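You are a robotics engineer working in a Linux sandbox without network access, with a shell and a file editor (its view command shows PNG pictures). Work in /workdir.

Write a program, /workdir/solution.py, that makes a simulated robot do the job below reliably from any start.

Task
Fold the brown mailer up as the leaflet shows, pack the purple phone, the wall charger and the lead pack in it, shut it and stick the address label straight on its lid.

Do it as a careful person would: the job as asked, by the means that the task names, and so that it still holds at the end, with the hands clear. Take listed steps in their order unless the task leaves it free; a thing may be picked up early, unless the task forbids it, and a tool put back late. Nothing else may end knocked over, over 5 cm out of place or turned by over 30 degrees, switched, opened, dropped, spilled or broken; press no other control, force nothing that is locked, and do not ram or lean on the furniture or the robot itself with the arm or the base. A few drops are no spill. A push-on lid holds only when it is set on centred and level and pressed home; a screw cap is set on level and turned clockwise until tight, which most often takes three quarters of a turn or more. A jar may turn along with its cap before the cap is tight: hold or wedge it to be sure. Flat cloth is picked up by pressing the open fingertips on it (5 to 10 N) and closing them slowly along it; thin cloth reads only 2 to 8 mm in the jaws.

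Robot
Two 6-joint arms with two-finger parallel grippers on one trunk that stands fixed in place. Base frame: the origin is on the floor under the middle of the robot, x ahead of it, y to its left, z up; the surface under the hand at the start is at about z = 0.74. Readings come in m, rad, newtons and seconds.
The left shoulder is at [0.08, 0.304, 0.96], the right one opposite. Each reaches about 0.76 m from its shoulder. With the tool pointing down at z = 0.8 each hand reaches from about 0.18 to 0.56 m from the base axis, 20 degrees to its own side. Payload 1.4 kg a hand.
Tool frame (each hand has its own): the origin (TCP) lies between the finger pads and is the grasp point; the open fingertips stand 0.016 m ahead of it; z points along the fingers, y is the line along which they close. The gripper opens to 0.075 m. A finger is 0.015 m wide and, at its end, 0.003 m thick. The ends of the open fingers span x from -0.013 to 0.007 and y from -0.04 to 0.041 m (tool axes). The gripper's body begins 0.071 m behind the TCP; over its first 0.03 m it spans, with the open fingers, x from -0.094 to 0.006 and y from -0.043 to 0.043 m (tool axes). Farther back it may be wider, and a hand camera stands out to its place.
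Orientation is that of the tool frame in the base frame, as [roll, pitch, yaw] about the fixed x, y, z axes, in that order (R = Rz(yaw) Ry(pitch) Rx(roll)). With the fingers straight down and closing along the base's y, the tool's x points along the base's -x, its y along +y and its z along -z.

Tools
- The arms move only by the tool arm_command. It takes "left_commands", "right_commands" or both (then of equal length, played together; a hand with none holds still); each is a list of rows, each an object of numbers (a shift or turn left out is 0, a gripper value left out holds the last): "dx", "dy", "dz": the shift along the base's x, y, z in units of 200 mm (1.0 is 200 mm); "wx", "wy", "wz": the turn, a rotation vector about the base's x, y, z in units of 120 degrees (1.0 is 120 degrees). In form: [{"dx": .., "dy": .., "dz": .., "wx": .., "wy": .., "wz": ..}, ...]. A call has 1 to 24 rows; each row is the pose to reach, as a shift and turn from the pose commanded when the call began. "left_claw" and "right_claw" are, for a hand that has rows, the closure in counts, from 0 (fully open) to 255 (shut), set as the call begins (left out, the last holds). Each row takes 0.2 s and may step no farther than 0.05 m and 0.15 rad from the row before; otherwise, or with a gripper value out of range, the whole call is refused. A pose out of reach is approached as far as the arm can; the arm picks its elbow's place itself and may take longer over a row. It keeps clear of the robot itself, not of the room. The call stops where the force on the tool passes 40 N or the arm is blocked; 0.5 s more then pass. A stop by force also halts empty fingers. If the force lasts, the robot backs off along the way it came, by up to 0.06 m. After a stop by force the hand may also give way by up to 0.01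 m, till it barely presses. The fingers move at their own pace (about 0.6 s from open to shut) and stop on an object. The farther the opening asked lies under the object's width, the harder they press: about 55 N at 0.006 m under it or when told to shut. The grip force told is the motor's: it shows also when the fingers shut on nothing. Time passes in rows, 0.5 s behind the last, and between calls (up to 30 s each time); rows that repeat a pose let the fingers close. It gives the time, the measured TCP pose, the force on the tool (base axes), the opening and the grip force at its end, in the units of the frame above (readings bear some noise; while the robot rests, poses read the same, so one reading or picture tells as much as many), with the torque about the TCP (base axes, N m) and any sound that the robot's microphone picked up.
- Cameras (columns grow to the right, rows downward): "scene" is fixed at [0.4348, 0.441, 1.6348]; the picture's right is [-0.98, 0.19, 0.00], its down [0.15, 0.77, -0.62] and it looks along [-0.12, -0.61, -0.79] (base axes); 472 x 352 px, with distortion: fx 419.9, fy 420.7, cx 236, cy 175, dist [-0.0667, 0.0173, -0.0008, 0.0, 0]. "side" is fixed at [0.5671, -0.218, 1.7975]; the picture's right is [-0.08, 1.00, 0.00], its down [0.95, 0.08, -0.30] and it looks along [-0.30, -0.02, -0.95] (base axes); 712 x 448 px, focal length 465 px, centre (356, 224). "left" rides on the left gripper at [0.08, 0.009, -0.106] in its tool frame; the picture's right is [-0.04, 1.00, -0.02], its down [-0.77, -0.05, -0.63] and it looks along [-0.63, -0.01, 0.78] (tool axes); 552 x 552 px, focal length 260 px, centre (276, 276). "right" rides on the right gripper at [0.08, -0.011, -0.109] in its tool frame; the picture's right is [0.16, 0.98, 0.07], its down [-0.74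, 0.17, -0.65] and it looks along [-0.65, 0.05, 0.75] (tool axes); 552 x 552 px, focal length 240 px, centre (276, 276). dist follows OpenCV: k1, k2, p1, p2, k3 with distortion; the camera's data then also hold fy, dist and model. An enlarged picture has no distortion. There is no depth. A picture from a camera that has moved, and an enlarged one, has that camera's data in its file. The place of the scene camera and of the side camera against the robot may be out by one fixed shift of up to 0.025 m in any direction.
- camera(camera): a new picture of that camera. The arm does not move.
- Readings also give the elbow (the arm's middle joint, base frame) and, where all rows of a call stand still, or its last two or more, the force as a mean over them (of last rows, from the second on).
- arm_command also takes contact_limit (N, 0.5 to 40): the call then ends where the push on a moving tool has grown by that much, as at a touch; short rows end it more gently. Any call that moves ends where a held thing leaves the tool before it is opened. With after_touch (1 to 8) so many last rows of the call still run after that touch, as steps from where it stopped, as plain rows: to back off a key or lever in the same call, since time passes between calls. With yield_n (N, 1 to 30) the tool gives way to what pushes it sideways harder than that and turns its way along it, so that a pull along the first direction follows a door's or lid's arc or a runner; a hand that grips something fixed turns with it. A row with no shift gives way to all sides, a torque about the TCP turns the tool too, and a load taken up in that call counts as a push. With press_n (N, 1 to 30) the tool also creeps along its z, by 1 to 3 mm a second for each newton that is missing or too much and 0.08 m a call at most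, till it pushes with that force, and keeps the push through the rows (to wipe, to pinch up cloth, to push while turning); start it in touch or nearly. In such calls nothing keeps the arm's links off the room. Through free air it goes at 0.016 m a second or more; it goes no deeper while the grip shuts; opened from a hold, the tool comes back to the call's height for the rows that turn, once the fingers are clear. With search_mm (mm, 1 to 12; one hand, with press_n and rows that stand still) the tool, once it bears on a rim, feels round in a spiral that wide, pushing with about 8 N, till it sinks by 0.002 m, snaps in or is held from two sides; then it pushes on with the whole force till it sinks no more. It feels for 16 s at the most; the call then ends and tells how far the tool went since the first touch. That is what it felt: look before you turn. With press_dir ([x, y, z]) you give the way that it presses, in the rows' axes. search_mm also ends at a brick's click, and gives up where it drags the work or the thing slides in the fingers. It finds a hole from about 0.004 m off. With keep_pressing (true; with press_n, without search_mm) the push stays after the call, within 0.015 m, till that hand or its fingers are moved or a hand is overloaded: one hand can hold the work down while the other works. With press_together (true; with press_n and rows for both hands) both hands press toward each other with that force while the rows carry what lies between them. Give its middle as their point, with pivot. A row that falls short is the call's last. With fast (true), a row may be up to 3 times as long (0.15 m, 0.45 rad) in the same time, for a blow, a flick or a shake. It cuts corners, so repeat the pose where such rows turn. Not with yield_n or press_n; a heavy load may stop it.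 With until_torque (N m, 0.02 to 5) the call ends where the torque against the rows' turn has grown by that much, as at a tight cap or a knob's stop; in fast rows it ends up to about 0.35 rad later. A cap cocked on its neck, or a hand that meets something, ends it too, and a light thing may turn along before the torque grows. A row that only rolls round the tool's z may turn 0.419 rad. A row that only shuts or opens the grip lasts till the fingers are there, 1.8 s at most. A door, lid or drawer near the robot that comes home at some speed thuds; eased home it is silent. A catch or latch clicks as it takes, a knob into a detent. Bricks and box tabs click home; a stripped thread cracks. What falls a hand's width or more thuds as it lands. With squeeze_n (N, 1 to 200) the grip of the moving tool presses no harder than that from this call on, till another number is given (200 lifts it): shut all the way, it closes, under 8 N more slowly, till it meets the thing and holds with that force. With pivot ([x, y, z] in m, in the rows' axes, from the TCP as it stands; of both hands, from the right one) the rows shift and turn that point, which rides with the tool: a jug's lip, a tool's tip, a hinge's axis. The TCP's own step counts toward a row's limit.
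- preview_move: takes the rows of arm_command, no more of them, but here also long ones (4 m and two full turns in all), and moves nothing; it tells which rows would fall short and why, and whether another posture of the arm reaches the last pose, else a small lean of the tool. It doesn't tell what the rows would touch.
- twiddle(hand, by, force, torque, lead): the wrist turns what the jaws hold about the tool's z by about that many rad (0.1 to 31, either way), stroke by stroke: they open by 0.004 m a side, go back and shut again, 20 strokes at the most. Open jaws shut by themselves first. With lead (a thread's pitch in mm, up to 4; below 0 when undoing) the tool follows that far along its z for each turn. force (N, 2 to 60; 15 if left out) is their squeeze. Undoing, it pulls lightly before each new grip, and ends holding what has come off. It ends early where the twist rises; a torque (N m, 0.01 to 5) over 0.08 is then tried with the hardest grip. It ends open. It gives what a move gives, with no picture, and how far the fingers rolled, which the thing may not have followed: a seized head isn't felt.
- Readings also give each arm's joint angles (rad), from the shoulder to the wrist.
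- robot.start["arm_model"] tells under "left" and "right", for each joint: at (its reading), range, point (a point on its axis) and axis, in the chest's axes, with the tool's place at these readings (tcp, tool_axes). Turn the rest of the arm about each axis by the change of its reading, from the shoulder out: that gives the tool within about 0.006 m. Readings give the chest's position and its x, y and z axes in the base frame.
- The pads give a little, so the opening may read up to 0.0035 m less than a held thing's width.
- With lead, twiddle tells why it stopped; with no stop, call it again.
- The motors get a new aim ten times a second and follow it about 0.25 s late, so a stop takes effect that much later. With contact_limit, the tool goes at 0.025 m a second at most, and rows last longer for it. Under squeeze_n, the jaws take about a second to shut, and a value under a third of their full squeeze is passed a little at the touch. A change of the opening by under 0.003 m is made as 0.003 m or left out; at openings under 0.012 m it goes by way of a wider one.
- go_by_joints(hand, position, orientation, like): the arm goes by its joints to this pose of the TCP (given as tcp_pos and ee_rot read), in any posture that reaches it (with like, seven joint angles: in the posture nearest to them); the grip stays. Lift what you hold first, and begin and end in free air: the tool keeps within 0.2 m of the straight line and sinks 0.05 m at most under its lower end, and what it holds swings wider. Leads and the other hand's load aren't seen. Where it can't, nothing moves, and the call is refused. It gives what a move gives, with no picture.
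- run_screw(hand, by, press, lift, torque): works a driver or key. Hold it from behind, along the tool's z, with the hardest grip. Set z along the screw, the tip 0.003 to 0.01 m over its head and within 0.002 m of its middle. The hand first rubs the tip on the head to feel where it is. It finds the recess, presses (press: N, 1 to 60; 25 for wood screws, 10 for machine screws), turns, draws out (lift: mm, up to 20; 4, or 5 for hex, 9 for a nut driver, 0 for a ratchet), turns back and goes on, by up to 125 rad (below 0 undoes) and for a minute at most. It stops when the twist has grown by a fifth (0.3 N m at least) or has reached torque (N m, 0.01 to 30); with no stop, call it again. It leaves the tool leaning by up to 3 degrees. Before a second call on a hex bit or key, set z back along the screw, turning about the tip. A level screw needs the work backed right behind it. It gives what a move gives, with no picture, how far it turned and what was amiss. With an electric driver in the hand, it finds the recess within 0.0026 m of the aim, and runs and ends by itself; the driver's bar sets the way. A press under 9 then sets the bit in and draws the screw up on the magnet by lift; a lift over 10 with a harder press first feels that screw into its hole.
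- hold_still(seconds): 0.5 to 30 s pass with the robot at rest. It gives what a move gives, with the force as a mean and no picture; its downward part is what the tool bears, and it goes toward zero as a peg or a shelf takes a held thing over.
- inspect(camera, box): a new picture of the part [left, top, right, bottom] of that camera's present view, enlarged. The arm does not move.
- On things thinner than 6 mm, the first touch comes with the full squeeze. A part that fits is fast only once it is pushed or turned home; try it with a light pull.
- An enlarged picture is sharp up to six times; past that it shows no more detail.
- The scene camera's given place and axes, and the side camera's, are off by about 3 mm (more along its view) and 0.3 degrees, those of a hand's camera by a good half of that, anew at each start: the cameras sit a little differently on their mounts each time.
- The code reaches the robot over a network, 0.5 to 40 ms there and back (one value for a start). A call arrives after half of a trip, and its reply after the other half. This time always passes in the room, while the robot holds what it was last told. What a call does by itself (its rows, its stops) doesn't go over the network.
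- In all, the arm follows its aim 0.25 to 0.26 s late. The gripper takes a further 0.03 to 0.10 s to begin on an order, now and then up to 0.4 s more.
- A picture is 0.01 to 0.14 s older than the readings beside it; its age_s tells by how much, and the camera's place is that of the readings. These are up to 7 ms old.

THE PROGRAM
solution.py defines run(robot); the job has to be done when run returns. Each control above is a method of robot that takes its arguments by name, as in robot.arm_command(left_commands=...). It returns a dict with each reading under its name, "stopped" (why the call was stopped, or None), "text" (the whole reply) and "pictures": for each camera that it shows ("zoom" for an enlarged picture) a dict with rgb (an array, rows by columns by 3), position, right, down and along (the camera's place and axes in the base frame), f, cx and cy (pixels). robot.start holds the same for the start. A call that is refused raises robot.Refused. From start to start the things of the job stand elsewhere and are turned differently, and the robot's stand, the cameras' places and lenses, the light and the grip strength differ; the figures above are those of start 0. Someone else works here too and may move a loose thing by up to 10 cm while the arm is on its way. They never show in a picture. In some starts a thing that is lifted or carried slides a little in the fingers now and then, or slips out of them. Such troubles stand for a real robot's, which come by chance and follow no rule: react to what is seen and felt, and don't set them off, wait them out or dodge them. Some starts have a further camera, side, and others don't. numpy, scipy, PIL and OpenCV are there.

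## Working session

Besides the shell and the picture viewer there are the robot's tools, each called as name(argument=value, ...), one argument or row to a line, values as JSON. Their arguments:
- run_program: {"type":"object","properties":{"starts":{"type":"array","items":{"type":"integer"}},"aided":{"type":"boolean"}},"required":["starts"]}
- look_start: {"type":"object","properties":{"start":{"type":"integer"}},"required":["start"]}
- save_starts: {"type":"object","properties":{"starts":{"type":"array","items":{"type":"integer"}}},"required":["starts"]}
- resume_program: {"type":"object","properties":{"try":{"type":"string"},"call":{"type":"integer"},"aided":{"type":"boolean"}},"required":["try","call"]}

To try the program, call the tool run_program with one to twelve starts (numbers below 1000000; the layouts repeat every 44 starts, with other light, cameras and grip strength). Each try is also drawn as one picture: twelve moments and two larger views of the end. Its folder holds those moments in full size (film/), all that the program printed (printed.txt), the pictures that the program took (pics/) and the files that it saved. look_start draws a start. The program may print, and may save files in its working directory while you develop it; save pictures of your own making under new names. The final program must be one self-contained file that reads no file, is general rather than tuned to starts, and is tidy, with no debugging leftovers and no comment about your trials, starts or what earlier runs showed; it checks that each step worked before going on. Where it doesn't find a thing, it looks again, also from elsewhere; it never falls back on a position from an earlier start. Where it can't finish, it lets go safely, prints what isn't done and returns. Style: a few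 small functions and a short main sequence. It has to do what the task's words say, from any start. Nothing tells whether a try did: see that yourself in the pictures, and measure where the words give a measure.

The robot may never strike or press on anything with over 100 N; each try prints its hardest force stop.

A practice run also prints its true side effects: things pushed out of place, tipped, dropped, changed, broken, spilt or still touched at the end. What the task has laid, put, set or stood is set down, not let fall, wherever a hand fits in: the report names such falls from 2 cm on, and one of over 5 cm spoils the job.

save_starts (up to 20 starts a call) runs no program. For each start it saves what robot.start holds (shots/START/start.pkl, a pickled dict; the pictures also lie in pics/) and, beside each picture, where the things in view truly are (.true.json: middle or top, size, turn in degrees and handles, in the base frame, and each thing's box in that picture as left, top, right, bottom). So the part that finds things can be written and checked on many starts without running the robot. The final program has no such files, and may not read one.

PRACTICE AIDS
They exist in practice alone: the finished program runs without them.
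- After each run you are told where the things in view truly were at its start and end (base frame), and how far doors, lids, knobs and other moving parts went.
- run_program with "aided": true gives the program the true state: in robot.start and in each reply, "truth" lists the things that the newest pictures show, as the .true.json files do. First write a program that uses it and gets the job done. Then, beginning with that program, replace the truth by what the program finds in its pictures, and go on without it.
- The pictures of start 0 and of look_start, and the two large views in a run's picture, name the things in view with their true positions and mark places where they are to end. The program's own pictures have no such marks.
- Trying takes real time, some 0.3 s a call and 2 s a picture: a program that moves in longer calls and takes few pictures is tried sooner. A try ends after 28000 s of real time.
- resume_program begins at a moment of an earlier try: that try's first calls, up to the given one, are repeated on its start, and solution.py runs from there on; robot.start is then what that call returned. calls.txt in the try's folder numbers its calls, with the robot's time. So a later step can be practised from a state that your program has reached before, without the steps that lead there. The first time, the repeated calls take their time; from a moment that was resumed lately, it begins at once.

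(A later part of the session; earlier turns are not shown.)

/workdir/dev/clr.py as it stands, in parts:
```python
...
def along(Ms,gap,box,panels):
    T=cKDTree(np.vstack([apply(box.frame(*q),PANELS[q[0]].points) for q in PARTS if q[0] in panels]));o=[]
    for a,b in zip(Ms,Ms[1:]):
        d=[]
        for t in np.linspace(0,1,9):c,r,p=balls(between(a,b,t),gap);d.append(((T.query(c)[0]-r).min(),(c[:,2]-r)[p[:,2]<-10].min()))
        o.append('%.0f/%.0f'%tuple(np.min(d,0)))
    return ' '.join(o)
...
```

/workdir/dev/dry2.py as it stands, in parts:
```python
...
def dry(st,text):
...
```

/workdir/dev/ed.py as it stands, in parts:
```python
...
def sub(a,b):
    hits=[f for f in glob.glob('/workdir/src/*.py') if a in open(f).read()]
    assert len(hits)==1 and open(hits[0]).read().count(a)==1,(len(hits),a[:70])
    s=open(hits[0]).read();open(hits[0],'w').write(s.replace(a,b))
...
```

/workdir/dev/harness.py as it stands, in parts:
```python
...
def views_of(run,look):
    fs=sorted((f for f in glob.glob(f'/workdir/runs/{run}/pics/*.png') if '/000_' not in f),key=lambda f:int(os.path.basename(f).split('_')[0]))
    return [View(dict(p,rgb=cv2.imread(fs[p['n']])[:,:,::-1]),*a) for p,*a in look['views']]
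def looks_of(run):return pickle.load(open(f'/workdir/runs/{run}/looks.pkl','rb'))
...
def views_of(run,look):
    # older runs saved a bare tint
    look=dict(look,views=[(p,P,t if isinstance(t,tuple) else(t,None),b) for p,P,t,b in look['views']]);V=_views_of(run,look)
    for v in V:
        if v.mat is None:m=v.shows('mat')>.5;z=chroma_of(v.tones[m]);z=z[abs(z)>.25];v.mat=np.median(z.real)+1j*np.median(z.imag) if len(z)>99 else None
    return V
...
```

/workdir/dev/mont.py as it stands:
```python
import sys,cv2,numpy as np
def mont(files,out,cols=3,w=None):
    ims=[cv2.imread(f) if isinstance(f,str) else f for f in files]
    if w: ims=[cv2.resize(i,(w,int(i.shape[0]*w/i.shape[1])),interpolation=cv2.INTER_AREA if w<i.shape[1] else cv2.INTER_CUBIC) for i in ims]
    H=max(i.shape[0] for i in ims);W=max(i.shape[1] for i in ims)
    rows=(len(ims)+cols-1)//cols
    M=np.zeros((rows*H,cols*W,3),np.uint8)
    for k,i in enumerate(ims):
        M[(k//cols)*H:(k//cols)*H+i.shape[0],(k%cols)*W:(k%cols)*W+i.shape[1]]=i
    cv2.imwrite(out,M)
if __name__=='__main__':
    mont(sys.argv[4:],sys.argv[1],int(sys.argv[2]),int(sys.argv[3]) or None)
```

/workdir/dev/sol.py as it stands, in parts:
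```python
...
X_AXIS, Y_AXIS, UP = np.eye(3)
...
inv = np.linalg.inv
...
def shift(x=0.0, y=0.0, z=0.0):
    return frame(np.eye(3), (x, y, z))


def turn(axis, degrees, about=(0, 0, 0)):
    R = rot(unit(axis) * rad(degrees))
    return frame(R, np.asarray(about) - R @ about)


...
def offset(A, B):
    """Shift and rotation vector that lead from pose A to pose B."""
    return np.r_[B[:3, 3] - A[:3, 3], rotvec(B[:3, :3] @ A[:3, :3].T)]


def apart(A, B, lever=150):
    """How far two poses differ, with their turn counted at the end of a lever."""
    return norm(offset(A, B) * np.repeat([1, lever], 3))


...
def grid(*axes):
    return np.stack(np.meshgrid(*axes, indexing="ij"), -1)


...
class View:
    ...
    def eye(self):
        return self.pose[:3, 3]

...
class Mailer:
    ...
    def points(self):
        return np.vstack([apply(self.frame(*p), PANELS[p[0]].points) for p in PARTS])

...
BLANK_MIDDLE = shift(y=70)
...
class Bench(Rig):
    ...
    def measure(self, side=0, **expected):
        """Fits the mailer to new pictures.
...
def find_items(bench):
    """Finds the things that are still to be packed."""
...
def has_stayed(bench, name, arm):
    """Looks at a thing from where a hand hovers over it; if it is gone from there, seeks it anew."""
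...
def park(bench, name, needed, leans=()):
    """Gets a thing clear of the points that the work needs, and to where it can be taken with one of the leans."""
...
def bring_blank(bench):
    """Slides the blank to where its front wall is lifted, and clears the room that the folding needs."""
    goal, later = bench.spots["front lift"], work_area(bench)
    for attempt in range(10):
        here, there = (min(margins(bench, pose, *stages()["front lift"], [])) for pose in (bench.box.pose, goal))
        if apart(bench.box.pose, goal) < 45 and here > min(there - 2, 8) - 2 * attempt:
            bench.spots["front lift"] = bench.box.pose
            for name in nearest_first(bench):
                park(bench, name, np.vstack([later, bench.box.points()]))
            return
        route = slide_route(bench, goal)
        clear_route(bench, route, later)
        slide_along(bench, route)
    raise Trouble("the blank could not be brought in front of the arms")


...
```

```bash
cd /workdir && sed -n 125,329p src/2_arms.py; ./show Bench
```

```text
        return q, min(-miss, 200 * np.minimum(q - self.low, self.high - q).min())

    def posture(self, goal):
        """Motor angles for a true pose; at the end of its reach the hand gives up a little of its tilt."""
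        def miss(angles):
            return offset(self.forward(angles + self.sag(angles)), goal) * np.repeat([1, 40], 3)

        q, spare = self.solve(goal)
        if spare < 0:
            bounds = self.low + STRETCHED, self.high - 0.005
            q = least_squares(miss, np.clip(q, *bounds), bounds=bounds, method="dogbox", max_nfev=12).x
            require(norm(miss(q)) < 9, f"the {self.name} hand is {-spare:.0f} mm short of its goal")
        return q

    def balls(self, q, gap, as_read=False):
        """Centres and radii of balls that fill the hand and the arm: truly, or as the controller has them."""
        M, _, p = self.chain(q if as_read else q + self.offsets)
        finger = FINGER + (0, gap / 2, 0, 0)
        parts = np.vstack([finger, finger * (1, -1, 1, 1), PALM, self.load])
        centres = np.vstack([apply(M, parts[:, :3]), p[4], np.linspace(p[3], p[2], 6), np.linspace(p[2], p[1], 6)[1:4]])
        radii = np.r_[parts[:, 3], 42, 42, 32, 32, 36, 45, 50, 40, 36, 36]
        return centres if as_read else apply(self.mount, centres), radii

    def command(self, q, push):
        """The TCP pose to send so that the soft, sticky joints come to q and press with push."""
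        levers = self.levers(q)
        torque = levers @ push
        self.way = np.clip(self.way + (q - self.wanted) / 0.002 + levers @ (push - self.push) / 0.2, -1, 1)
        band = FRICTION + FRICTION_PER_NM * np.abs(self.weight(q) - torque) + BACKLASH
        aim = q + 0.9 * band * self.way + DROOP + torque / STIFFNESS
        self.wanted, self.push = q, push
        self.aim = np.clip(aim, self.low + 0.005, self.high - 0.005)
        return self.chain(self.aim)[0] @ inv(TIP)


def hand(point, camera, lean=0.0, toward=0.0):
    """Fingers down at a point, the camera's side at one azimuth, the wrist leaning toward another."""
    return shift(*point) @ turn((-sin(toward), cos(toward), 0), lean) @ turn(UP, camera) @ turn(X_AXIS, 180)


def down(newtons):
    return -newtons * UP


def off_body(points):
    """Distance from the beam that carries the arms, or from the post on it."""
    beam = norm(np.maximum(np.abs(points - (0, 0, 820)) - BEAM, 0), axis=1)
    return np.minimum(beam, norm(points[:, :2] + (60, 0), axis=1) - 70)


def curve(start, end, bows, step):
    """Joint angles along a smooth path that bows away from the straight one."""
    knots = np.linspace(start, end, 4) + np.vstack([np.zeros(6), bows, np.zeros(6)])
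    count = 4 + int(norm(np.diff(knots, axis=0) * PACE, axis=1).sum() / step)
    t = (1 - np.cos(np.pi * np.arange(1, count + 1) / count)) / 2
    return np.array([(1 - t) ** 3, 3 * t * (1 - t) ** 2, 3 * t * t * (1 - t), t ** 3]).T @ knots


def way_out(arm, clearance):
    """Joint angles along the short straight way that best backs a hand off what it is close to."""
    ends = [arm.solve(shift(*35 * unit(way)) @ arm.goal)[0] for way in product((-1, 0, 1), repeat=3) if any(way)]
    return max((np.linspace(arm.wanted, end, 4) for end in ends), key=lambda path: sum(map(clearance, path)))


class Rig:
    """Both arms, moved along joint paths."""

    def __init__(self, robot):
        self.robot = robot
        self.left, self.right = self.arms = [Arm(robot.start, name) for name in ("left", "right")]
        self.table = 740.0
        self.clicks = 0

    def arm(self, side):
        return self.arms[side > 0]

    def take(self, reply):
        self.clicks += reply["text"].count("click")
        for arm in self.arms:
            arm.read(reply)

    def restate(self, arm, tcp):
        """Sends the commanded pose outright: rows only count from the last one, which a stop changes."""
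        arm.sent, angles = tcp, Rotation.from_matrix(tcp[:3, :3]).as_euler("xyz")
        with suppress(self.robot.Refused):
            self.take(self.robot.go_by_joints(hand=arm.name, position=list(tcp[:3, 3] / 1e3),
                                              orientation=list(angles), like=list(np.insert(arm.q, 2, 0))))

    def send(self, poses, options):
        """One call with these TCP poses; returns how many were done, and why not all."""
        for arm in poses:
            steps = [offset(arm.sent, pose) / np.repeat([200, rad(120)], 3) for pose in poses[arm]]
            options[arm.name + "_commands"] = [dict(zip("dx dy dz wx wy wz".split(), s.tolist())) for s in steps]
        try:
            reply = self.robot.arm_command(fast=True, **options)
        except self.robot.Refused as refusal:
            reply = self.robot.hold_still(seconds=0.5) | {"stopped": str(refusal)}
        self.take(reply)
        problem = reply["stopped"] or "".join(re.findall(".*out of reach.*", reply["text"]))
        done = int([*re.findall(r"row (\d+)", problem), len(steps)][0])
        for arm in self.arms:
            if "now the measured one" in reply["text"]:
                arm.sent, arm.adrift = arm.tcp, True
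            elif arm in poses:
                arm.sent, arm.adrift = poses[arm][done - 1], arm.adrift or bool(problem)
                if problem and not re.search(HARMLESS, problem):
                    self.restate(arm, arm.tcp)
        return done - bool(reply["stopped"]), problem

    def play(self, paths, settle=1, gap=None, **options):
        """Runs, for each arm, a list of (joint angles, push); the fingers go to the gap as it begins.

        Card that snaps over jolts a hand that presses on it, so the move goes on after two such stops by force.
        """
        count = max(map(len, paths.values())) + settle
        for arm in paths:
            if gap is not None:
                options[arm.name + "_claw"] = int(round(255 * (1 - min(gap, 75) / 75)))
            if not arm.push.any():
                arm.way = np.clip(arm.way + (arm.wanted - arm.q) / 0.002, -1, 1)
        first, stops = 0, 0
        while first < count:
            rows = range(first, min(first + 24, count))
            poses = {arm: [arm.command(*path[min(i, len(path) - 1)]) for i in rows] for arm, path in paths.items()}
            done, problem = self.send(poses, options)
            first, stops = first + done, stops + ("stopped" in problem)
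            jolted = stops < 3 and any(f"{arm.name} hand): the force" in problem for arm in self.arms if arm.push.any())
            astray = any(np.abs(path[min(first, len(path) - 1)][0] - arm.q).max() > 0.3 for arm, path in paths.items())
            if jolted or "left the tool" in problem:
                paths = {arm: paths.get(arm, [(arm.wanted, arm.push)]) for arm in self.arms}
            if problem and (stops > 3 or astray or not (jolted or re.search(HARMLESS, problem))):
                for arm in self.arms:
                    if arm.adrift:
                        arm.wanted, arm.aim, arm.push = arm.q, arm.q, NO_PUSH
                raise Trouble(problem)

    def move(self, routes, speed=80.0, settle=1, **options):
        """Straight lines through poses, or (pose, push) pairs; the arms keep in step."""
        paths = {arm: [] for arm in routes}
        last = {arm: (arm.goal, arm.push) for arm in routes}
        for i in range(max(map(len, routes.values()))):
            stops = {arm: route[min(i, len(route) - 1)] for arm, route in routes.items()}
            stops = {arm: stop if isinstance(stop, tuple) else (stop, NO_PUSH) for arm, stop in stops.items()}
            count = 1
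            for arm, (pose, push) in stops.items():
                way = offset(last[arm][0], pose)
                joints = np.abs(arm.solve(pose)[0] - arm.solve(last[arm][0])[0]).max()
                count = max(count, max(norm(way[:3]), 80 * joints) / (0.2 * speed), norm(way[3:]) / 0.15,
                            norm(push - last[arm][1]) / 3)
            for (arm, (pose, push)), t in product(stops.items(), np.linspace(0, 1, int(np.ceil(count)) + 1)[1:]):
                paths[arm].append((arm.posture(between(last[arm][0], pose, t)), last[arm][1] * (1 - t) + push * t))
            last = stops
        self.play(paths, settle, **options)

    def grip(self, gap, *arms, settle=2, **options):
        self.play({arm: [(arm.wanted, arm.push)] for arm in arms}, settle, gap, **options)

    def grip_card(self, *arms):
        self.grip(0, *arms)
        require(min(arm.gap for arm in arms) > 0.45, "the fingers missed the card")

    def room(self, arm, gap, obstacles):
        """A function that tells by how much a posture stays clear of everything."""
        things = cKDTree(obstacles)
        other = self.arm(-arm.side)
        others, widths = other.balls(other.q, other.gap)

        def clearance(q):
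            if (q < arm.low - 0.04).any() or (q > arm.high + 0.04).any():
                return -100
            centres, radii = arm.balls(q, gap)
            arms = (norm(centres[:, None] - others, axis=2) - widths).min(1) - 15
            free = [things.query(centres)[0], centres[:, 2] - self.table, off_body(centres) - 20, arms]
            shoulder = norm(centres[:-9] - arm.points[1], axis=1) - radii[:-9] - 85
            return min((np.min(free, 0) - radii).min(), shoulder.min())
        return clearance

    def swing(self, arm, goal, obstacles, gap=None):
        """Through free air, by the joints and round whatever is in the way."""
        if arm.adrift:
            self.restate(arm, arm.sent)
            arm.adrift = False
        clearance = self.room(arm, max(arm.gap, gap or 0), obstacles)
        lead = way_out(arm, clearance) if clearance(arm.wanted) < 18 else [arm.wanted]
        start, end = lead[-1], arm.posture(goal)
        ends = np.array([clearance(start), clearance(end)]) - 2
        random, least = np.random.default_rng(0), np.inf
        for spread in np.linspace(0, 1, 150):
            bows = spread * (random.normal(0, 0.8, (2, 6)) / PACE + (0, -0.5, -0.3, 0, 0, 0))
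            path = curve(start, end, bows, 0.07)
            needed = np.minimum((ends + 40 * norm((path[:, None] - (start, end)) * PACE, axis=2)).min(1), 30)
            lack = max(need - clearance(q) for q, need in zip(path, needed))
            if lack < least:
                least, best = lack, bows
            if least <= 10 * spread:
                break
        require(least <= 25, f"the {arm.name} arm finds no free way")
        cramped = len(lead) > 1 and gap is not None and abs(gap - arm.gap) > 2
        path = (*lead[1:], *curve(start, end, best, 0.17))
        self.play({arm: [(q, NO_PUSH) for q in path]}, 2, None if cramped else gap)
        require(apart(arm.pose, arm.goal) < 30, f"the {arm.name} arm is held up")
        if cramped:
            self.grip(gap, arm, settle=1)
```

```bash
cd /workdir && ./show carry bring_over has_stayed relocate pack rake; grep -n "^HANDLES" -A3 dev/sol.py; ./last 750 76 135 139; ./last 755 58 120 139 | grep -v ITEM; ./py - <<'E'
from harness import *
from mont import mont
L=looks_of('139_start750');ims=[]
for i in(19,26,27):
    V=views_of('139_start750',L[i])
    for v in V:
        if v.eye[2]>1300:ims.append(cv2.resize(np.uint8(np.clip(v.rgb-8,0,255))[:,:,::-1],(480,340)))
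mont(ims[0::2]+ims[1::2],'/tmp/m.png',3)
E
```

```text
def carry(bench, name, arm, lean, pose, place, rise=HOVER):
    """Takes a thing and sets it down at a place; returns whether it got there."""
    (colour, length, width, _), angle = ITEMS[name], inv(bench.items[name]) @ pose
    bench.stand_by(bench.arm(-arm.side), **ASIDE)
    bench.go(arm, HOVER @ pose @ grasp(lean), 75)
    if not has_stayed(bench, name, arm):
        return False
    source = bench.items.pop(name) @ angle @ grasp(lean)
    bench.move({arm: [source]})
    for _ in range(4):
        if arm.squeeze < 4:
            bench.grip(0, arm, settle=7, squeeze_n=9 if name == "lead pack" else 18)
    arm.load, arm.source = np.insert(block(inv(grasp(lean)), length - 16, width - 16, 0, step=32), 3, 9, 1), source
    bench.move({arm: [HOVER @ source]}, settle=0)
    if arm.gap > width - 10:
        place = bring_over(bench, arm, place, rise @ place @ grasp(lean))
    if arm.gap > width - 10:
        end = place @ grasp(lean)
        bench.move({arm: [rise @ end, shift(z=6) @ end, (end, down(2))]})
    arrived, arm.load, arm.source = arm.gap > width - 10, NO_LOAD, None
    bench.grip(arm.gap + 14, arm, squeeze_n=200)
    bench.move({arm: [rise @ arm.goal]}, settle=2)
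    bench.items[name], face = place, block(place, length, width, 0, step=4)
    if arrived and from_above([bench.cameras.look(arm.name)], colour, face).mean() > 0.2:
        return True
    find_items(bench)
    return False

def bring_over(bench, arm, place, hover):
    """Takes a load to its pose over a place; returns the place, which if on the mailer has moved along with that."""
    if distance(place[:3, 3] * LEVEL, bench.box.points() * LEVEL) > 12:
        bench.go(arm, hover)
        return place
    local = inv(bench.box.pose)
    bench.approach({arm: local @ hover}, None)
    return bench.box.pose @ local @ place

def has_stayed(bench, name, arm):
    """Looks at a thing from where a hand hovers over it; if it is gone from there, seeks it anew."""
    before, hover, gap = bench.items[name], arm.goal, arm.gap
    views = bench.cameras.views(block(before, 340, 340, 0))
    if not spot_item(bench, views, name, cells_about(before, 340, 340, 2), before):
        find_items(bench)
        bench.stand_by(bench.arm(-arm.side), **ASIDE)
        bench.go(arm, hover, gap)
    bench.items[name] = min((bench.items[name] @ turn(UP, a) for a in (0, 180)), key=lambda pose: apart(before, pose))
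    return apart(before, bench.items[name], 40) < 8

def relocate(bench, name, places, leans=()):
    """Gets a thing a step nearer to the first of the places that a hand reaches, with one of the leans if given."""
    def reaches(arm, place, lean):
        return room_at(bench, arm, place @ grasp(lean), things) > 11

    things = cKDTree(bench.standing())
    ways = grasps(bench, name, ANY_LEAN) or grasps(bench, name, ANY_LEAN, (14, -14))
    if not ways:
        return rake(bench, name)
    move = next(((arm, lean, pose, place) for place in places + middle_places(bench, name) for arm, lean, pose in ways
                 if reaches(arm, place, lean) and any(reaches(arm, place, later) for later in leans or [lean])), None)
    require(move, f"there is no room to put the {name} aside")
    carry(bench, name, *move)

def pack(bench):
    """Stacks the things in the middle of the mailer."""
    def is_inside(name):
        return (np.abs(apply(inv(bench.box.pose), bench.items[name][:3, 3])[:2]) < (75, 45)).all()

    for name in ("phone", "charger", "lead pack")[len(bench.packed):]:
        for _ in range(5):
            if not is_inside(name):
                place_at(bench, "packing")
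                park(bench, name, block(bench.box.pose @ shift(y=30), 300, 290, 0), UPRIGHT)
                bench.measure()
                height = 2 + sum(ITEMS[other][3] for other in bench.packed)
                arm, lean, pose = grasps(bench, name, UPRIGHT)[0]
                carry(bench, name, arm, lean, pose, bench.box.pose @ in_box(arm.side, height + 8), shift(z=90 - height))
        require(is_inside(name), f"the {name} is not packed")
        bench.packed.append(name)
        del bench.items[name]

def rake(bench, name):
    """Draws a thing that lies too far or too near to be taken, with the fingertips hooked over its edge."""
    def stroke(arm, beyond, veer, swivel, roll):
        pose = bench.items[name]
        way = rot(rad(veer) * UP) @ (X_AXIS if near else unit((arm.points[0] - pose[:3, 3]) * LEVEL))
        edge = 0.5 / np.max(np.abs(way @ pose[:3, :2]) / ITEMS[name][1:3])
        point = pose[:3, 3] - (edge + beyond) * way + (10 - beyond / 2) * UP
        lean = np.interp(point[0], (120, 170), (48, 33))
        hook = hand(point, -90 * arm.side, lean) if near else fingertip(arm, point)
        hook = turn(UP, swivel, point) @ hook @ turn(UP, (-roll if near else roll) * arm.side)
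        return hook, shift(*((55 if near else 100) + beyond) * way) @ hook

    def merit(way):
        start, end = stroke(*way)
        poses = HOVER @ start, *(between(start, end, t / 5) for t in range(6))
        swept = np.vstack([outline + offset(start, pose)[:3] for pose in poses[3:]])
        room = min(others.query(swept)[0].min() - 12, *(bench.ease(way[0], pose, 0, 3, others) for pose in poses))
        return min(6, room, 3 * room) + way[1] - np.abs(way[2:]) @ (0.1, 0.1, 0.02)

    near, outline = bench.items[name][0, 3] < 290, block(bench.items[name], *ITEMS[name][1:3], 0)
    others = cKDTree(np.vstack([bench.standing(), *bench.item_points(but=name)]))
    ways = product(bench.arms, (16, 12, 8), (0, 20, -20, 40, -40), (0, 15, -15, 30, -30), (0, 45, 135, 180))
    arm, *way = max(ways, key=merit)
    require(merit((arm, *way)) > -40, f"the {name} is out of reach")
    bench.stand_by(bench.arm(-arm.side), **ASIDE)
    bench.stand_by(arm)
    bench.grip(0, arm)
    bench.go(arm, HOVER @ stroke(arm, *way)[0])
    if has_stayed(bench, name, arm):
        start, end = stroke(arm, *way)
        bench.move({arm: [shift(z=6) @ start, (start, down(2.5)), (end, down(2.5)), end, HOVER @ end]}, speed=40)
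        bench.items[name] = shift(*offset(start, end)[:3]) @ bench.items[name]
        has_stayed(bench, name, arm)

1636:HANDLES = np.vstack([grid(np.linspace(-190, 190, 7), (-30, 30), [0]).reshape(-1, 3),
1637-                     grid((-60, 60), (-90, 90, 150, 200, 250), [0]).reshape(-1, 3)])
1638-
1639-
#80 ITEM10 phone 0.60 e2 -6 1
#80 ITEM11 lead 0.66 e-3 -6 3
#80 ITEM12 charg 0.81 e-4 -5 1
== #76 find_items t133 [376 -234 95] 
== #76 plan_spots t133 [376 -234 95] 
#86 ITEM13 charg 0.76 e-5 -6 1
#87 carry8 |r g75/0 f0 0 0 p324 -92 6
#88 carry11 |r g45/0 f0 0 -1 p328 -96 6
#89 carry11 |r g33/14 f0 0 -1 p326 -97 5
#90 carry13 |r g33/15 f0 0 0 p325 -95 37
#92 carry18 |r g33/15 f0 0 -1 p-203 -127 4
#93 carry20 |r g47/0 f0 0 1 p-203 -127 -3
#94 carry21 |r g47/0 f0 0 -2 p-202 -133 40
#100 ITEM14 phone 0.60 e2 -5 1
#101 carry8 |r g75/0 f0 0 0 p211 -225 4
#102 carry11 |r g48/15 f0 1 1 p212 -225 2
#103 carry13 |r g48/14 f0 1 2 p210 -222 33
#106 carry18 |r g48/14 f0 -2 -5 p-227 130 5
#107 carry20 |r g62/0 f0 -1 -3 p-228 130 3
#108 carry21 |r g62/0 f0 0 0 p-229 129 38
#115 ITEM15 lead 0.56 e-3 0 3
#116 carry8 |l g75/0 f-1 0 -1 p322 -267 7
#117 carry11 |l g48/11 f1 0 1 p316 -272 7
#118 carry13 |l g48/11 f-1 0 -2 p326 -270 37
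#123 bring_over6 LOOK16 [376 -234 95] : e0 -1 0 q0.80 ~
#124 carry18 |l g47/8 f-1 0 -2 p9 1 2
#125 carry20 [377 -234 94] |l g61/0 f-1 0 -3 p8 3 4
#126 carry21 |l g61/0 f-1 0 -1 p0 -1 39
#133 slide_alon20 LOOK17 [377 -234 94] : e0 -0 1 q0.89 ~
#134 slide_alon22 |l g0/40 f-2 -2 -9 p130 -16 -2|r g0/37 f-1 0 -5 p-185 31 -2
#62 LABEL4 0.83 e-3 2 -0
== #58 map_room t108 [389 -92 -91] 
== #58 find_items t108 [389 -92 -91] 
== #58 plan_spots t108 [389 -92 -91] 
#73 carry8 |l g75/0 f0 0 -1 p-315 -26 4
#74 carry11 |l g48/16 f0 0 1 p-315 -25 3
#75 carry13 |l g48/16 f0 -1 2 p-316 -22 36
#77 carry18 |l g48/16 f0 1 -2 p-328 153 3
#78 carry20 |l g62/0 f0 0 1 p-328 153 -1
#79 carry21 |l g62/0 f0 -1 0 p-326 163 42
#86 carry8 |l g75/0 f0 0 0 p-242 130 4
#87 carry11 |l g47/15 f0 0 1 p-241 131 4
#88 carry13 |l g47/10 f1 1 -1 p-243 129 38
#90 carry18 |l g47/10 f0 2 -4 p-326 267 3
#91 carry20 |l g61/0 f0 2 -4 p-326 267 2
#92 carry21 |l g61/0 f0 1 -2 p-325 275 43
#99 slide_alon20 LOOK11 [389 -92 -91] : e0 0 -0 q0.93 ~
#100 slide_alon22 |l g0/42 f0 1 -8 p-129 25 -1|r g0/44 f0 1 -8 p127 25 0
#101 slide_alon23 [405 -6 -91] |l g0/42 f-2 0 -6 p-131 24 -0|r g0/44 f-2 1 -9 p119 26 -0
#102 slide_alon25 |l g0/42 f-1 -1 -7 p-129 25 -0|r g0/43 f0 0 -8 p119 26 -0
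#103 slide_alon26 |l g0/42 f0 0 -1 p-126 26 35|r g0/43 f0 0 0 p119 26 35
#107 slide_alon28 LOOK12 [405 -6 -91] : e1 -1 -0 q0.95 ~
#110 rake26 |l g0/45 f0 0 0 p-253 -120 282
#118 rake30 [317 -37 -78] |l g0/45 f0 3 -2 p-36 332 45
```

View /tmp/m.png

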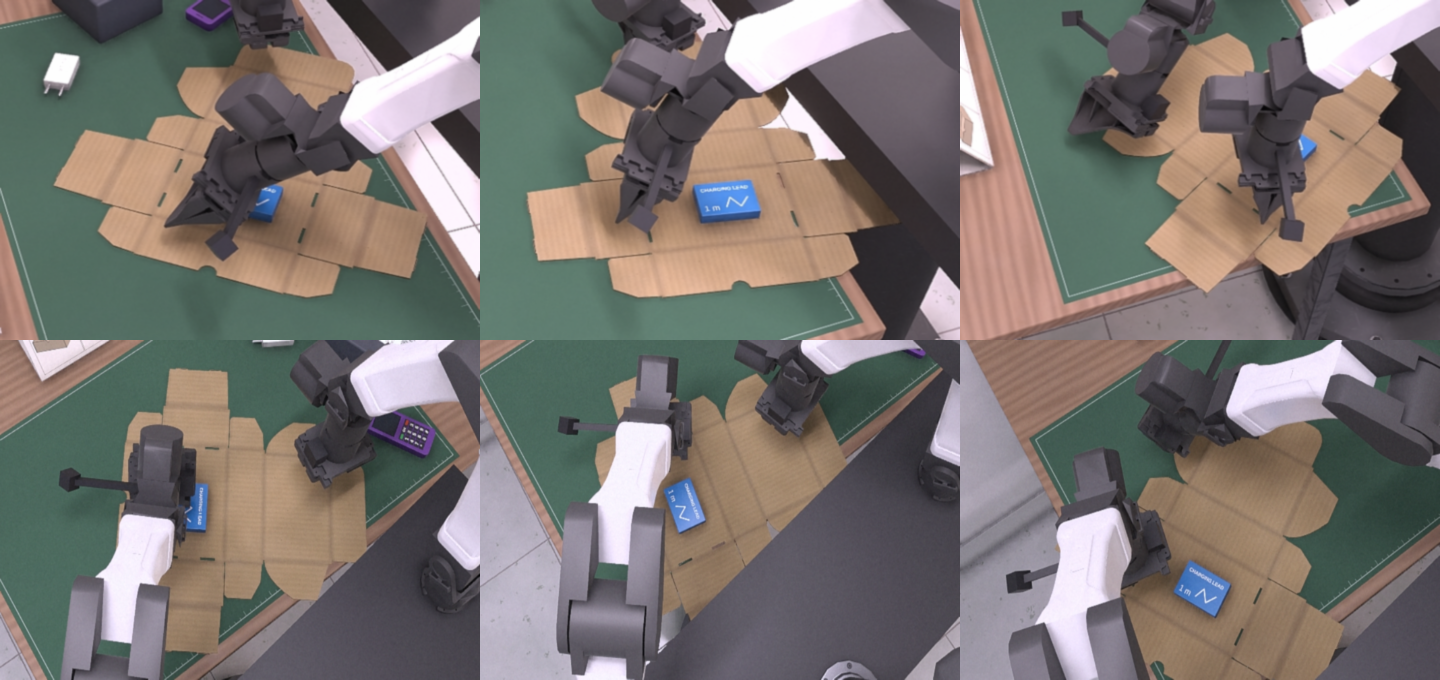

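```bash
cd /workdir && cmp solution.py old/solution_138.py && ./py - <<'E'
import glob,re,numpy as np
rows=[]
for f in sorted(glob.glob('runs/1[1-3][0-9]_*/log.txt')):
    cur=[];pose=None
    for l in open(f):
        m=re.search(r'\[(-?\d+) (-?\d+) (-?\d+)',l)
        if m:pose=tuple(map(int,m.groups()))
        h=re.findall(r'\|([lr]) g\S+ f(-?\d+) (-?\d+) (-?\d+) p(-?\d+) (-?\d+) (-?\d+)',l)
        if 'slide_alon' in l and len(h)==2 and max(int(x[6]) for x in h)<12:cur.append((np.array([list(map(int,x[1:])) for x in h]),pose))
        elif l.startswith('#') and 'moved' not in l:
            if len(cur)>1:
                (a,p0),(b,p1)=cur[0],cur[1]
                for k in(0,1):rows.append((np.hypot(*(b[k,3:5]-a[k,3:5])),f.split('/')[1],'lr'[k],a[k,3:5],b[k,3:5],b[k,:3],p0,p1))
            cur=[]
print(len(rows),np.percentile([r[0] for r in rows],[50,75,90,95]))
for r in sorted(rows,key=lambda r:-r[0])[:16]:print(round(r[0]),*r[1:])
for lo,hi in((-120,-60),(-60,60),(60,120),(120,225),(225,300)):
    s=[r[0] for r in rows if lo<r[3][1]<=hi];print(lo,hi,len(s),np.round(np.percentile(s,[50,90,100])) if s else '')
E
```

```text
286 [ 8.         18.90063489 35.83771608 44.20385871]
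153 139_start750 r [-61 248] [-214  251] [0 0 0] (405, -129, 136) (308, 10, 163)
148 134_start2093 l [ 53 253] [197 286] [0 0 0] (412, -3, 32) (301, -85, 10)
133 127_start509 l [ 54 253] [180 294] [ 13 -25 -23] (412, 0, 32) (301, -76, 6)
125 120_start421 l [ 53 253] [175 228] [0 0 0] (418, 0, 34) (313, -14, 6)
90 139_start750 r [-56 250] [-146  242] [-14 -11 -19] (308, 10, 163) (369, 92, -157)
74 118_start364 l [ 51 252] [ 76 322] [0 0 0] (280, -282, -14) (286, -128, -21)
64 120_start421 r [185 -31] [147 -83] [-1  0 -6] (313, -16, 5) (368, 26, -57)
64 129_start648 r [184 -38] [156 -95] [ 4 -1 -7] (398, 3, -40) (388, -5, -71)
59 118_start354 r [-55 249] [-111  268] [0 0 0] (403, -124, 139) (348, -11, -170)
50 131_start660 r [189  22] [153  56] [-2  3 -7] (257, -145, -99) (366, -36, -95)
48 134_start2109 r [127  22] [129 -26] [  4   3 -12] (420, 43, -68) (423, 19, -71)
47 134_start2093 r [181 -33] [147 -66] [-2  1 -4] (292, -89, 9) (350, 17, -54)
45 139_start750 r [-185   31] [-162   -8] [  2  -4 -10] (377, -234, 94) (405, -130, 136)
45 139_start750 r [ 65 247] [ 21 257] [ -6   0 -10] (368, 92, -157) (383, 34, -115)
44 120_start408 r [183 -31] [143 -12] [-1  1 -6] (280, -281, -14) (335, -55, -55)
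44 120_start399 l [-189   25] [-176  -17] [-2  1 -7] (350, -102, -113) (351, 7, -89)
-120 -60 7 [23. 34. 36.]
-60 60 238 [ 6. 32. 64.]
60 120 4 [ 2.  9. 11.]
120 225 25 [12. 22. 43.]
225 300 12 [ 67. 146. 153.]
```

```bash
cd /workdir && cat dev/dry2.py | head -70; ./show clear_route
```

```text
# kinematic dry run of the built program: ./py dev/dry2.py "steps" starts...
from lay2 import *
import sol,harness,traceback,time,io,contextlib,os
from harness import where
os.chdir('/tmp');seen={};N=[0,0]
def raised(b):P=b.box.points();return P[P[:,2]>b.table+10]
def warn(kind,val):
    k=kind+' '+where().split('/')[-1]
    seen[k]=min(val,seen.get(k,999))
def play(self,paths,settle=1,gap=None,**o):
    for a in paths:
        if gap is not None:a.gap=48 if o.get("squeeze_n") in (9,18) else max(gap,1)
    n=max(map(len,paths.values()));N[0]+=1;N[1]+=.2*(n+settle)+.5
    for i in sorted({*range(0,n,2),n-1}):
        for a,p in paths.items():
            a.command(*p[min(i,len(p)-1)]);a.q=a.wanted
        (c,r),(d,s)=[a.balls(a.q,a.gap) for a in self.arms];D=norm(c[:,None]-d,axis=2)-r[:,None]-s
        if D.min()<8:warn('HANDS',D.min())
        if min(D[-10:].min(),D[:,-10:].min())<20:warn('ARMS',min(D[-10:].min(),D[:,-10:].min()))
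        for a in paths:
            c,r=a.balls(a.aim,a.gap);m=(off_body(c)-r).min()
            if m<16:warn('BEAM'+a.name[0],m)
            c,r=a.balls(a.q,a.gap);m=(self.fixtures.query(c)[0]-r).min()
            if m<2 and 'take_label' not in where():warn('FIX'+a.name[0],m)
            if self.mat is None:
                m=(distance(c,block(FEET[self.st%44]@turn(Y_AXIS,15)@shift(z=160),0,420,320,step=25))-r).min()
                if m<35:warn('LEAF'+a.name[0],m)
            m=(c[:,2]-r-self.table)[20:38].min()
            if m<4:warn('TABLE'+a.name[0],m)
            if self.items and not any(w in where() for w in('carry','rake')):
                m=(distance(c,np.vstack(self.item_points()))-r).min()
                if m<2:warn('ITEM'+a.name[0],m)
            if self.box and any(w in where() for w in('carry','rake','take_label')) and len(raised(self)):
                m=(distance(c,raised(self))-r).min()
                if m<3:warn('BOX'+a.name[0],m)
    for a in paths:a.aim=a.q
    self.clicks+='click_in' in where()
Rig.play=play;Mailer.track=lambda s,v,t,g:setattr(s,'angles',g[0]) or 1;Cameras.views=lambda *a:[];harness.keep=lambda *a,**k:0
def shuffled(items,st):
    if st<44:return dict(items)
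    r=np.random.default_rng(st);return {n:shift(*r.normal(0,5,2))@P@turn(UP,r.normal(0,10)) for n,P in items.items()}
def dry(st,text):
    l=layout(st%44);where_is=shuffled(l['items'],st);seen.clear();N[:]=0,0;ev=[]
    class Rb:start=util.start(st%44)
    b=Bench(Rb());b.st=st;b.needed=np.zeros((0,3));sol.find_mat=lambda *a:(1,l['mat']);sol.find_leaflet=lambda *a:np.vstack([block(FEET[st%44]@turn(Y_AXIS,15)@shift(z=160),0,420,320),block(FEET[st%44]@shift(55),110,450,0)]);sol.find_feeder=sol.find_label=lambda *a:(2,l['label']);sol.locate_blank=lambda b:b.stand_by() or l['box']
    for a in b.arms:a.mount=shift(*a.points[0])@nudge(np.r_[0,0,0,0,-.012,0])@shift(*-a.points[0])
    sol.sight_blank=lambda C,n,B:inv(l['box'])@C.pose(n);sol.calibrate=lambda C,s,B:(B,np.zeros(len(s)))
    def spot(b,v,n,*a):b.items[n]=where_is[n]=b.items.get(n,where_is[n]);return True
    sol.spot_item=spot;sol.spot_label=lambda b,a,*x,**k:(2,a);sol.from_above=lambda *a:np.ones(1);Cameras.look=lambda *a:0
    def note(n):
        f=ORIG.setdefault(n,getattr(sol,n))
        def g(*a):
            r=f(*a);where_is.update(b.items);ev.append(n[0] if n!='carry' else a[2].name[0].upper());return r
        g.__code__=g.__code__.replace(co_firstlineno=f.__code__.co_firstlineno);setattr(sol,n,g)
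    for n in('rake','carry','slide_along'):note(n)
    for k,v in PATCH.items():setattr(sol,k,v)
    t=time.time();err=''
    try:
        for s in text.split(';'):
            name,*args=s.strip().split(' ',1);eval(f"{name}(b,{''.join(args)})",vars(sol),dict(b=b))
    except Trouble as e:
        f=[x for x in traceback.extract_tb(e.__traceback__) if x.lineno>harness.STEP0][-1];err=f'!{str(e)[:42]} @{f.name}{f.lineno-getattr(sol,f.name,fp).__code__.co_firstlineno}'
    except Exception:err=traceback.format_exc().replace('^','').replace('~','')[-250:]
    b.err=err;print(st,''.join(ev),'; '.join(f'{k} {v:.0f}' for k,v in sorted(seen.items(),key=lambda i:i[1])[:4]),err,flush=True);return b
def quick(b):
    f=f'/tmp/spots{b.st%44}.pkl';b.box=Mailer(layout(b.st%44)['box']);b.table=b.box.pose[2,3];map_room(b);find_items(b)
    if not os.path.exists(f) or os.path.getmtime(f)<os.path.getmtime('/workdir/src/8_planning.py'):plan_spots(b);pickle.dump(b.spots,open(f,'wb'))
    b.spots=pickle.load(open(f,'rb'))
sol.quick=quick;_fp=sol.free_places
def fp(b,n,needed):b.needed=needed;return _fp(b,n,needed)
def clear_route(bench, route, later):
    """Puts what lies in the blank's way aside for good, or else on the blank."""
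    swept = np.vstack([apply(pose, BLANK[::3]) for pose in route])
    for name, _ in product(nearest_first(bench), range(5)):
        if in_the_way(bench, name, swept) and not rides(bench, name):
            relocate(bench, name, free_places(bench, name, np.vstack([swept, later])) + seats(bench, name))
```

```bash
cd /workdir && tail -n +71 dev/dry2.py; ./py - <<'E'
from ed import *
sub('grid((-60, 60), (-90, 90, 150, 200, 250), [0])','grid((-60, 60), (-90, 90, 150, 200), [0])')
E
./build; export OMP_NUM_THREADS=1 OPENBLAS_NUM_THREADS=1
(timeout 570 ./py dev/dry2.py "quick;bring_blank" 2 25 12 $(seq 0 2 43 | grep -vx "2\|12") > /tmp/d0.txt 2>&1 & timeout 570 ./py dev/dry2.py "quick;bring_blank" $(seq 1 2 43 | grep -vx 25) > /tmp/d1.txt 2>&1; wait); sort -n /tmp/d0.txt /tmp/d1.txt | cut -c1-150
```

```text
sol.free_places=fp
FEET=pickle.load(open("/workdir/dev/feet.pkl","rb"));ORIG={};PATCH={}
PREP='calibrate_on_blank;map_room;find_items;plan_spots'
ALL=PREP+';raise_front_wall;raise_back_wall;fold_left_side;fold_right_side;pack;fold_wings;fold_tuck;tuck_in;press_lid;stick_label'
if __name__=='__main__':
    text=sys.argv[1].replace('PREP',PREP).replace('ALL',ALL)
    from multiprocessing import Pool
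    def one(st):b=dry(st,text);return b.err and draw(st%44,b.box,b.items,b.needed)
    with Pool(2) as p:sheet([i for i in p.map(one,[int(a) for a in sys.argv[2:]] or range(44),1) if len(i)] or [canvas()])
0 RLRsR  
1 s  
2 RRrLsssR  
3 RRLsR  
4 RsL  
5 Ls  
6 LLsR  
7 LLrrRsR  
8 LsL  
9 LLsrL  
10 s  
11 Ls  
12 RRLssL BEAMr bring_over3 14; BEAMr carry18 14 
13 LLsRL  
14 RLRs  
15 LLsL  
16 LsLL  
17 LLsR  
18 LsRL  
19 LsL  
20 LLs  
21 LRRsR  
22 sLLL  
23 RLrLsRR  
24 LLsRL  
25 LsssLL  
26 LsLRR  
27 RLRsR  
28 LLRsRR  
29 LLsrR  
30 LsL  
31 RLLssLR  
32 LLsrL  
33 sLL  
34 L  
35 LsL  
36 LLs  
37 LLsL  
38 RLs  
39 Ls  
40 LrLsR  
41 LsL  
42 LLLsR  
43 LLsL  
```

```bash
cd /workdir && cat > dev/yaws.py <<'E'
from dry2 import *
import dry2
H0=sol.HANDLES
def turned(b,a,x,y):
    b.items={};b.box.pose=shift(x,y,b.table)@turn(UP,a)@inv(BLANK_MIDDLE)
sol.turned=turned
def one(job):
    st,a,x,y=job;o=[]
    for H in(H0,np.vstack([H0,[(-60,250,0),(60,250,0)]])):
        sol.HANDLES=H;s=io.StringIO()
        with contextlib.redirect_stdout(s):dry(st,f'quick;turned {a},{x},{y};bring_blank')
        o.append(s.getvalue().strip().split('\n')[-1][:60])
    print(job,' || '.join(o),flush=True)
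from multiprocessing import Pool
with Pool(2) as p:p.map(one,[(st,a,x,y) for st,x,y in((2,330,-230),(25,400,20),(10,370,100)) for a in(-30,0,30,60,90,120,150,180,210)],1)
E
OMP_NUM_THREADS=1 OPENBLAS_NUM_THREADS=1 timeout 570 ./py dev/yaws.py 2>&1 | sort | cut -c1-160
```

```text
(10, -30, 370, 100) 10 s || 10 s
(10, 0, 370, 100) 10 s || 10 s
(10, 120, 370, 100) 10 sss || 10 sss
(10, 150, 370, 100) 10 ss || 10 ss
(10, 180, 370, 100) 10 ss || 10 ss
(10, 210, 370, 100) 10 ss || 10 ss
(10, 30, 370, 100) 10 ss || 10 ss
(10, 60, 370, 100) 10 ss || 10 ss
(10, 90, 370, 100) 10 sss || 10 ss
(2, -30, 330, -230) 2 s || 2 s
(2, 0, 330, -230) 2 ss || 2 ss
(2, 120, 330, -230) 2 ss || 2 ss
(2, 150, 330, -230) 2 ss || 2 ss
(2, 180, 330, -230) 2 s || 2 s
(2, 210, 330, -230) 2 s || 2 s
(2, 30, 330, -230) 2 ss || 2 ss
(2, 60, 330, -230) 2 sss || 2 sss
(2, 90, 330, -230) 2 sss || 2 sss
(25, -30, 400, 20) 25 s || 25 s
(25, 0, 400, 20) 25 s || 25 s
(25, 120, 400, 20) 25 sss || 25 sss
(25, 150, 400, 20) 25 sss || 25 ss
(25, 180, 400, 20) 25 ss || 25 ss
(25, 210, 400, 20) 25 ss || 25 ss
(25, 30, 400, 20) 25 ss || 25 ss
(25, 60, 400, 20) 25 ss || 25 ss
(25, 90, 400, 20) 25 sss || 25 sss
```

```bash
cd /workdir && sed -n 1,125p src/6_bench.py; ./show lift_front_edge raise_front_wall park
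```

```text
# ---------------------------------------------------------------- the work place

ASIDE = {"lean": 0, "spread": 400}
STANCES = ({}, {"lean": 28, "spread": 160}, ASIDE)


class Bench(Rig):
    """The robot with what it knows of its work place."""

    def __init__(self, robot):
        super().__init__(robot)
        self.cameras = Cameras(self)
        self.box = self.label = self.mat = self.holder = None
        self.items, self.spots, self.packed, self.labelled = {}, {}, [], False
        self.fixtures = cKDTree(np.vstack([block(shift(400, 0, self.table + 70), 500, 1200, 0),
                                           block(shift(590, 0, self.table + 200), 0, 1200, 300)]))

    def item_points(self, but=None):
        return [block(pose, *ITEMS[name][1:]) for name, pose in self.items.items() if name != but]

    def standing(self):
        """What stands up from the table."""
        points = self.box.points()
        return np.vstack([self.fixtures.data, points[points[:, 2] > self.table + 20]])

    def obstacles(self):
        return np.vstack([self.fixtures.data, *self.item_points()] + ([self.box.points()] if self.box else []))

    def ease(self, arm, pose, gap=0, newtons=0, things=None, berth=20):
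        """How many mm a pose, pressing down with a force, has to spare: of reach and of room."""
        q, spare = arm.solve(pose)
        if spare < -30:
            return spare
        centres, radii = arm.balls(q, gap)
        aimed = arm.balls(np.clip(q + arm.levers(q) @ down(newtons) / STIFFNESS, arm.low, arm.high), gap, True)[0]
        free = np.minimum((things or self.fixtures).query(centres)[0] - 5, off_body(aimed) - berth)
        return min(spare, (free - radii).min())

    def inside_mat(self, points):
        """How far points lie inside the mat's edge."""
        return (MAT / 2 - np.abs(apply(inv(self.mat), points)[..., :2])).min(-1)

    def go(self, arm, goal, gap=None):
        self.swing(arm, goal, self.obstacles(), gap)

    def work(self, routes, **options):
        """Moves along routes that are given in the mailer's axes."""
        def placed(stop):
            pose, push = stop if isinstance(stop, tuple) else (stop, NO_PUSH)
            return self.box.pose @ pose, self.box.pose[:3, :3] @ push
        self.move({arm: [placed(stop) for stop in route] for arm, route in routes.items()}, **options)

    def approach(self, goals, gap):
        """Brings hands to poses in the mailer's axes, and follows it if it has moved meanwhile."""
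        for _ in range(3):
            before = self.box.pose
            for arm, goal in goals.items():
                self.go(arm, before @ goal, gap)
            self.measure()
            if apart(before, self.box.pose) < 20:
                return
        raise Trouble("the mailer does not stay put")

    def release(self, *arms, gap=30, retreat=50):
        """Lets go and draws back along the fingers, or more steeply where the reach ends."""
        def way_back(arm):
            ends = [shift(z=retreat * rise) @ arm.goal @ back(retreat * (1 - rise)) for rise in (0, 0.4, 0.8)]
            end = max(ends, key=lambda end: min(self.ease(arm, end, gap), 5))
            return [end if self.ease(arm, end, gap) >= min(self.ease(arm, arm.goal, gap), 5) - 8 else arm.goal]
        self.move({arm: [arm.pose] for arm in arms}, settle=0)
        self.grip(max(gap, *(arm.gap + 14 for arm in arms)), *arms, squeeze_n=200)
        self.move({arm: way_back(arm) for arm in arms}, settle=0)
        if self.holder in arms:
            self.holder = None

    def stand_by(self, *arms, lean=12, spread=250):
        """Takes arms up and aside, to where their cameras overlook the table."""
        for arm in arms or self.arms:
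            goal = hand((290, -spread * arm.side, 995 + 2.5 * lean), 180 + 25 * arm.side, lean, 180)
            if apart(arm.goal, goal) > 5:
                self.go(arm, goal, 20)

    def overview(self, afar=False, **stance):
        self.stand_by(**stance)
        return self.cameras.views(block(shift(450, -80, self.table), 750, 1100, 0), afar)

    def measure(self, side=0, **expected):
        """Fits the mailer to new pictures.

        expected gives the angles that some hinges should have by now, on one side or both;
        several angles stand for the ways in which a step may have ended.
        """
        box = self.box
        guesses = np.tile(box.angles, (max(map(np.size, expected.values()), default=1), 1))
        for panel, each in product(expected, [side] if side else [1, -1]):
            guesses[:, part(panel, each)] = expected[panel]
        views = self.cameras.views(np.vstack([Mailer(box.pose, guess).points() for guess in guesses]))
        require(box.track(views, self.table, guesses), "the mailer was lost from sight")


def locate_blank(bench):
    for stance in STANCES:
        score, pose = max((find_blank(view, bench.table) for view in bench.overview(**stance)), key=lambda f: f[0])
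        if score > 1.1:
            return pose
    raise Trouble("the flat mailer was not found")


def sight_blank(cameras, name, blank, view=None):
    """Where a camera is against the blank, or None; its colours are balanced on the card."""
    view = view or cameras.look(name, apply(blank, BLANK))
    card, mat = (points[view.sees(points)] for points in (apply(blank, BLANK), apply(blank, ROUND_BLANK)))
    if min(len(card), len(mat)) < 100:
        return None
    view.paint(view.palette(card, mat)[0], None)
    seen = fit_blank(view, blank)
    if seen is not None:
        cameras.palettes[name] = view.palette(*(apply(seen @ inv(blank), points) for points in (card, mat)))
        return inv(seen) @ view.pose


def calibrate_arms(cameras, shots, blank):
    """Finds the blank in the hands' views and fits the arms to it, by turns; returns the blank's true pose."""
    for _ in range(3):
        sightings = []
def lift_front_edge(bench, tilt):
    """Wedges the front wall between the fingertips, crease to edge, and rolls it up off the table."""
    arm = bench.right
    bench.stand_by(bench.left)
    bench.approach({arm: edge_grip(40)}, 75)
    start = bench.box.angle("front")
    bench.work({arm: [edge_grip(8, tilt)]})
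    bench.work({arm: [edge_grip(2, tilt), (edge_grip(0, tilt), down(15))]}, speed=20)
    first, last = (64, 60.7) if start < 4 else [58 * cos(start)] * 2
    for gap in sorted({64, first}, reverse=True):
        bench.grip(gap, arm)
    bench.work({arm: [(edge_grip(-1, tilt + 3), down(15))]}, speed=25, settle=0)
    bench.work({arm: [(edge_grip(-1, a), down(15)) for a in (9, 20, 30, 43)]}, speed=40, settle=14, gap=last)
    bench.work({arm: [(edge_grip(-1, 43), down(8))]})
    bench.grip(75, arm)
    bench.work({arm: [(edge_grip(-1, 30), down(8)), (edge_grip(-1, 15), down(8)), edge_grip(2), edge_grip(40)]})
    bench.measure(front=start + 15)

def raise_front_wall(bench):
    for tilt in (-1.2, -1.2, -2, -0.6, -1.6, -0.2, -2.7, -1.2, -1.2):
        if bench.box.angle("front") < 28:
            bring_blank(bench)
            lift_front_edge(bench, tilt)
    require(bench.box.angle("front") > 20, "the front wall could not be lifted")
    if bench.box.angle("front") < 70:
        stand_front_wall(bench)
        crease_front_wall(bench)
    if bench.box.angle("front") < 85 and bench.box.angle("back") < 35:
        take_card(bench, bench.right, front_twist(bench.box.angle("front")))
        crease_front_wall(bench)
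    require(bench.box.angle("front") >= 70, "the front wall does not stand")

def park(bench, name, needed, leans=()):
    """Gets a thing clear of the points that the work needs, and to where it can be taken with one of the leans."""
    for _ in range(7):
        if not in_the_way(bench, name, needed) and (not leans or grasps(bench, name, leans)):
            return
        relocate(bench, name, free_places(bench, name, needed), leans)
    raise Trouble(f"the {name} could not be put aside")
```

```bash
cd /workdir && ./py - <<'E'
from ed import *
sub('''    """Draws a thing that lies too far or too near to be taken, with the fingertips hooked over its edge."""
''','''    """Draws a thing that lies too far or too near to be taken, by its edge; that may push the mailer along."""
''')
sub('''        bench.items[name] = shift(*offset(start, end)[:3]) @ bench.items[name]
        has_stayed(bench, name, arm)
''','''        bench.items[name] = shift(*offset(start, end)[:3]) @ bench.items[name]
        has_stayed(bench, name, arm)
        bench.measure()
''')
sub('''                park(bench, name, np.vstack([later, bench.box.points()]))
            return
''','''                park(bench, name, np.vstack([later, bench.box.points()]))
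            if apart(bench.box.pose, bench.spots["front lift"]) < 15:
                return
''')
sub('''        return True
    find_items(bench)
    return False
''','''        return True
    print(f"Trouble: the {name} " + ("is not seen where it was set down" if arrived else "got out of the fingers"))
    find_items(bench)
    return False
''')
E
./build; awk 'length>120' dev/sol.py; grep -n "^HANDLES" -B2 -A2 dev/sol.py; OMP_NUM_THREADS=1 OPENBLAS_NUM_THREADS=1 timeout 500 ./py dev/dry2.py "quick;raise_front_wall;raise_back_wall;fold_left_side;fold_right_side;pack" 2 7 9 40 && cp dev/sol.py solution.py && cp -r src old/src_140 && cp solution.py old/solution_140.py; python3 -c "print([(s,s%44) for s in (794,773,799,760,771,777,780,788,759,761,779,774)])"
```

```text
1636-# ---------------------------------------------------------------- sliding the flat blank
1637-
1638:HANDLES = np.vstack([grid(np.linspace(-190, 190, 7), (-30, 30), [0]).reshape(-1, 3),
1639-                     grid((-60, 60), (-90, 90, 150, 200), [0]).reshape(-1, 3)])
1640-
7 LLrrRsRRRL HANDS fold_ear7 8 
2 RRrLsssRRRR HANDS fold_ear7 8 
9 LLsrLRLL HANDS fold_ear7 7 
40 LrLsRRRrLL HANDS fold_ear7 8 
[(794, 2), (773, 25), (799, 7), (760, 12), (771, 23), (777, 29), (780, 32), (788, 40), (759, 11), (761, 13), (779, 31), (774, 26)]
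```

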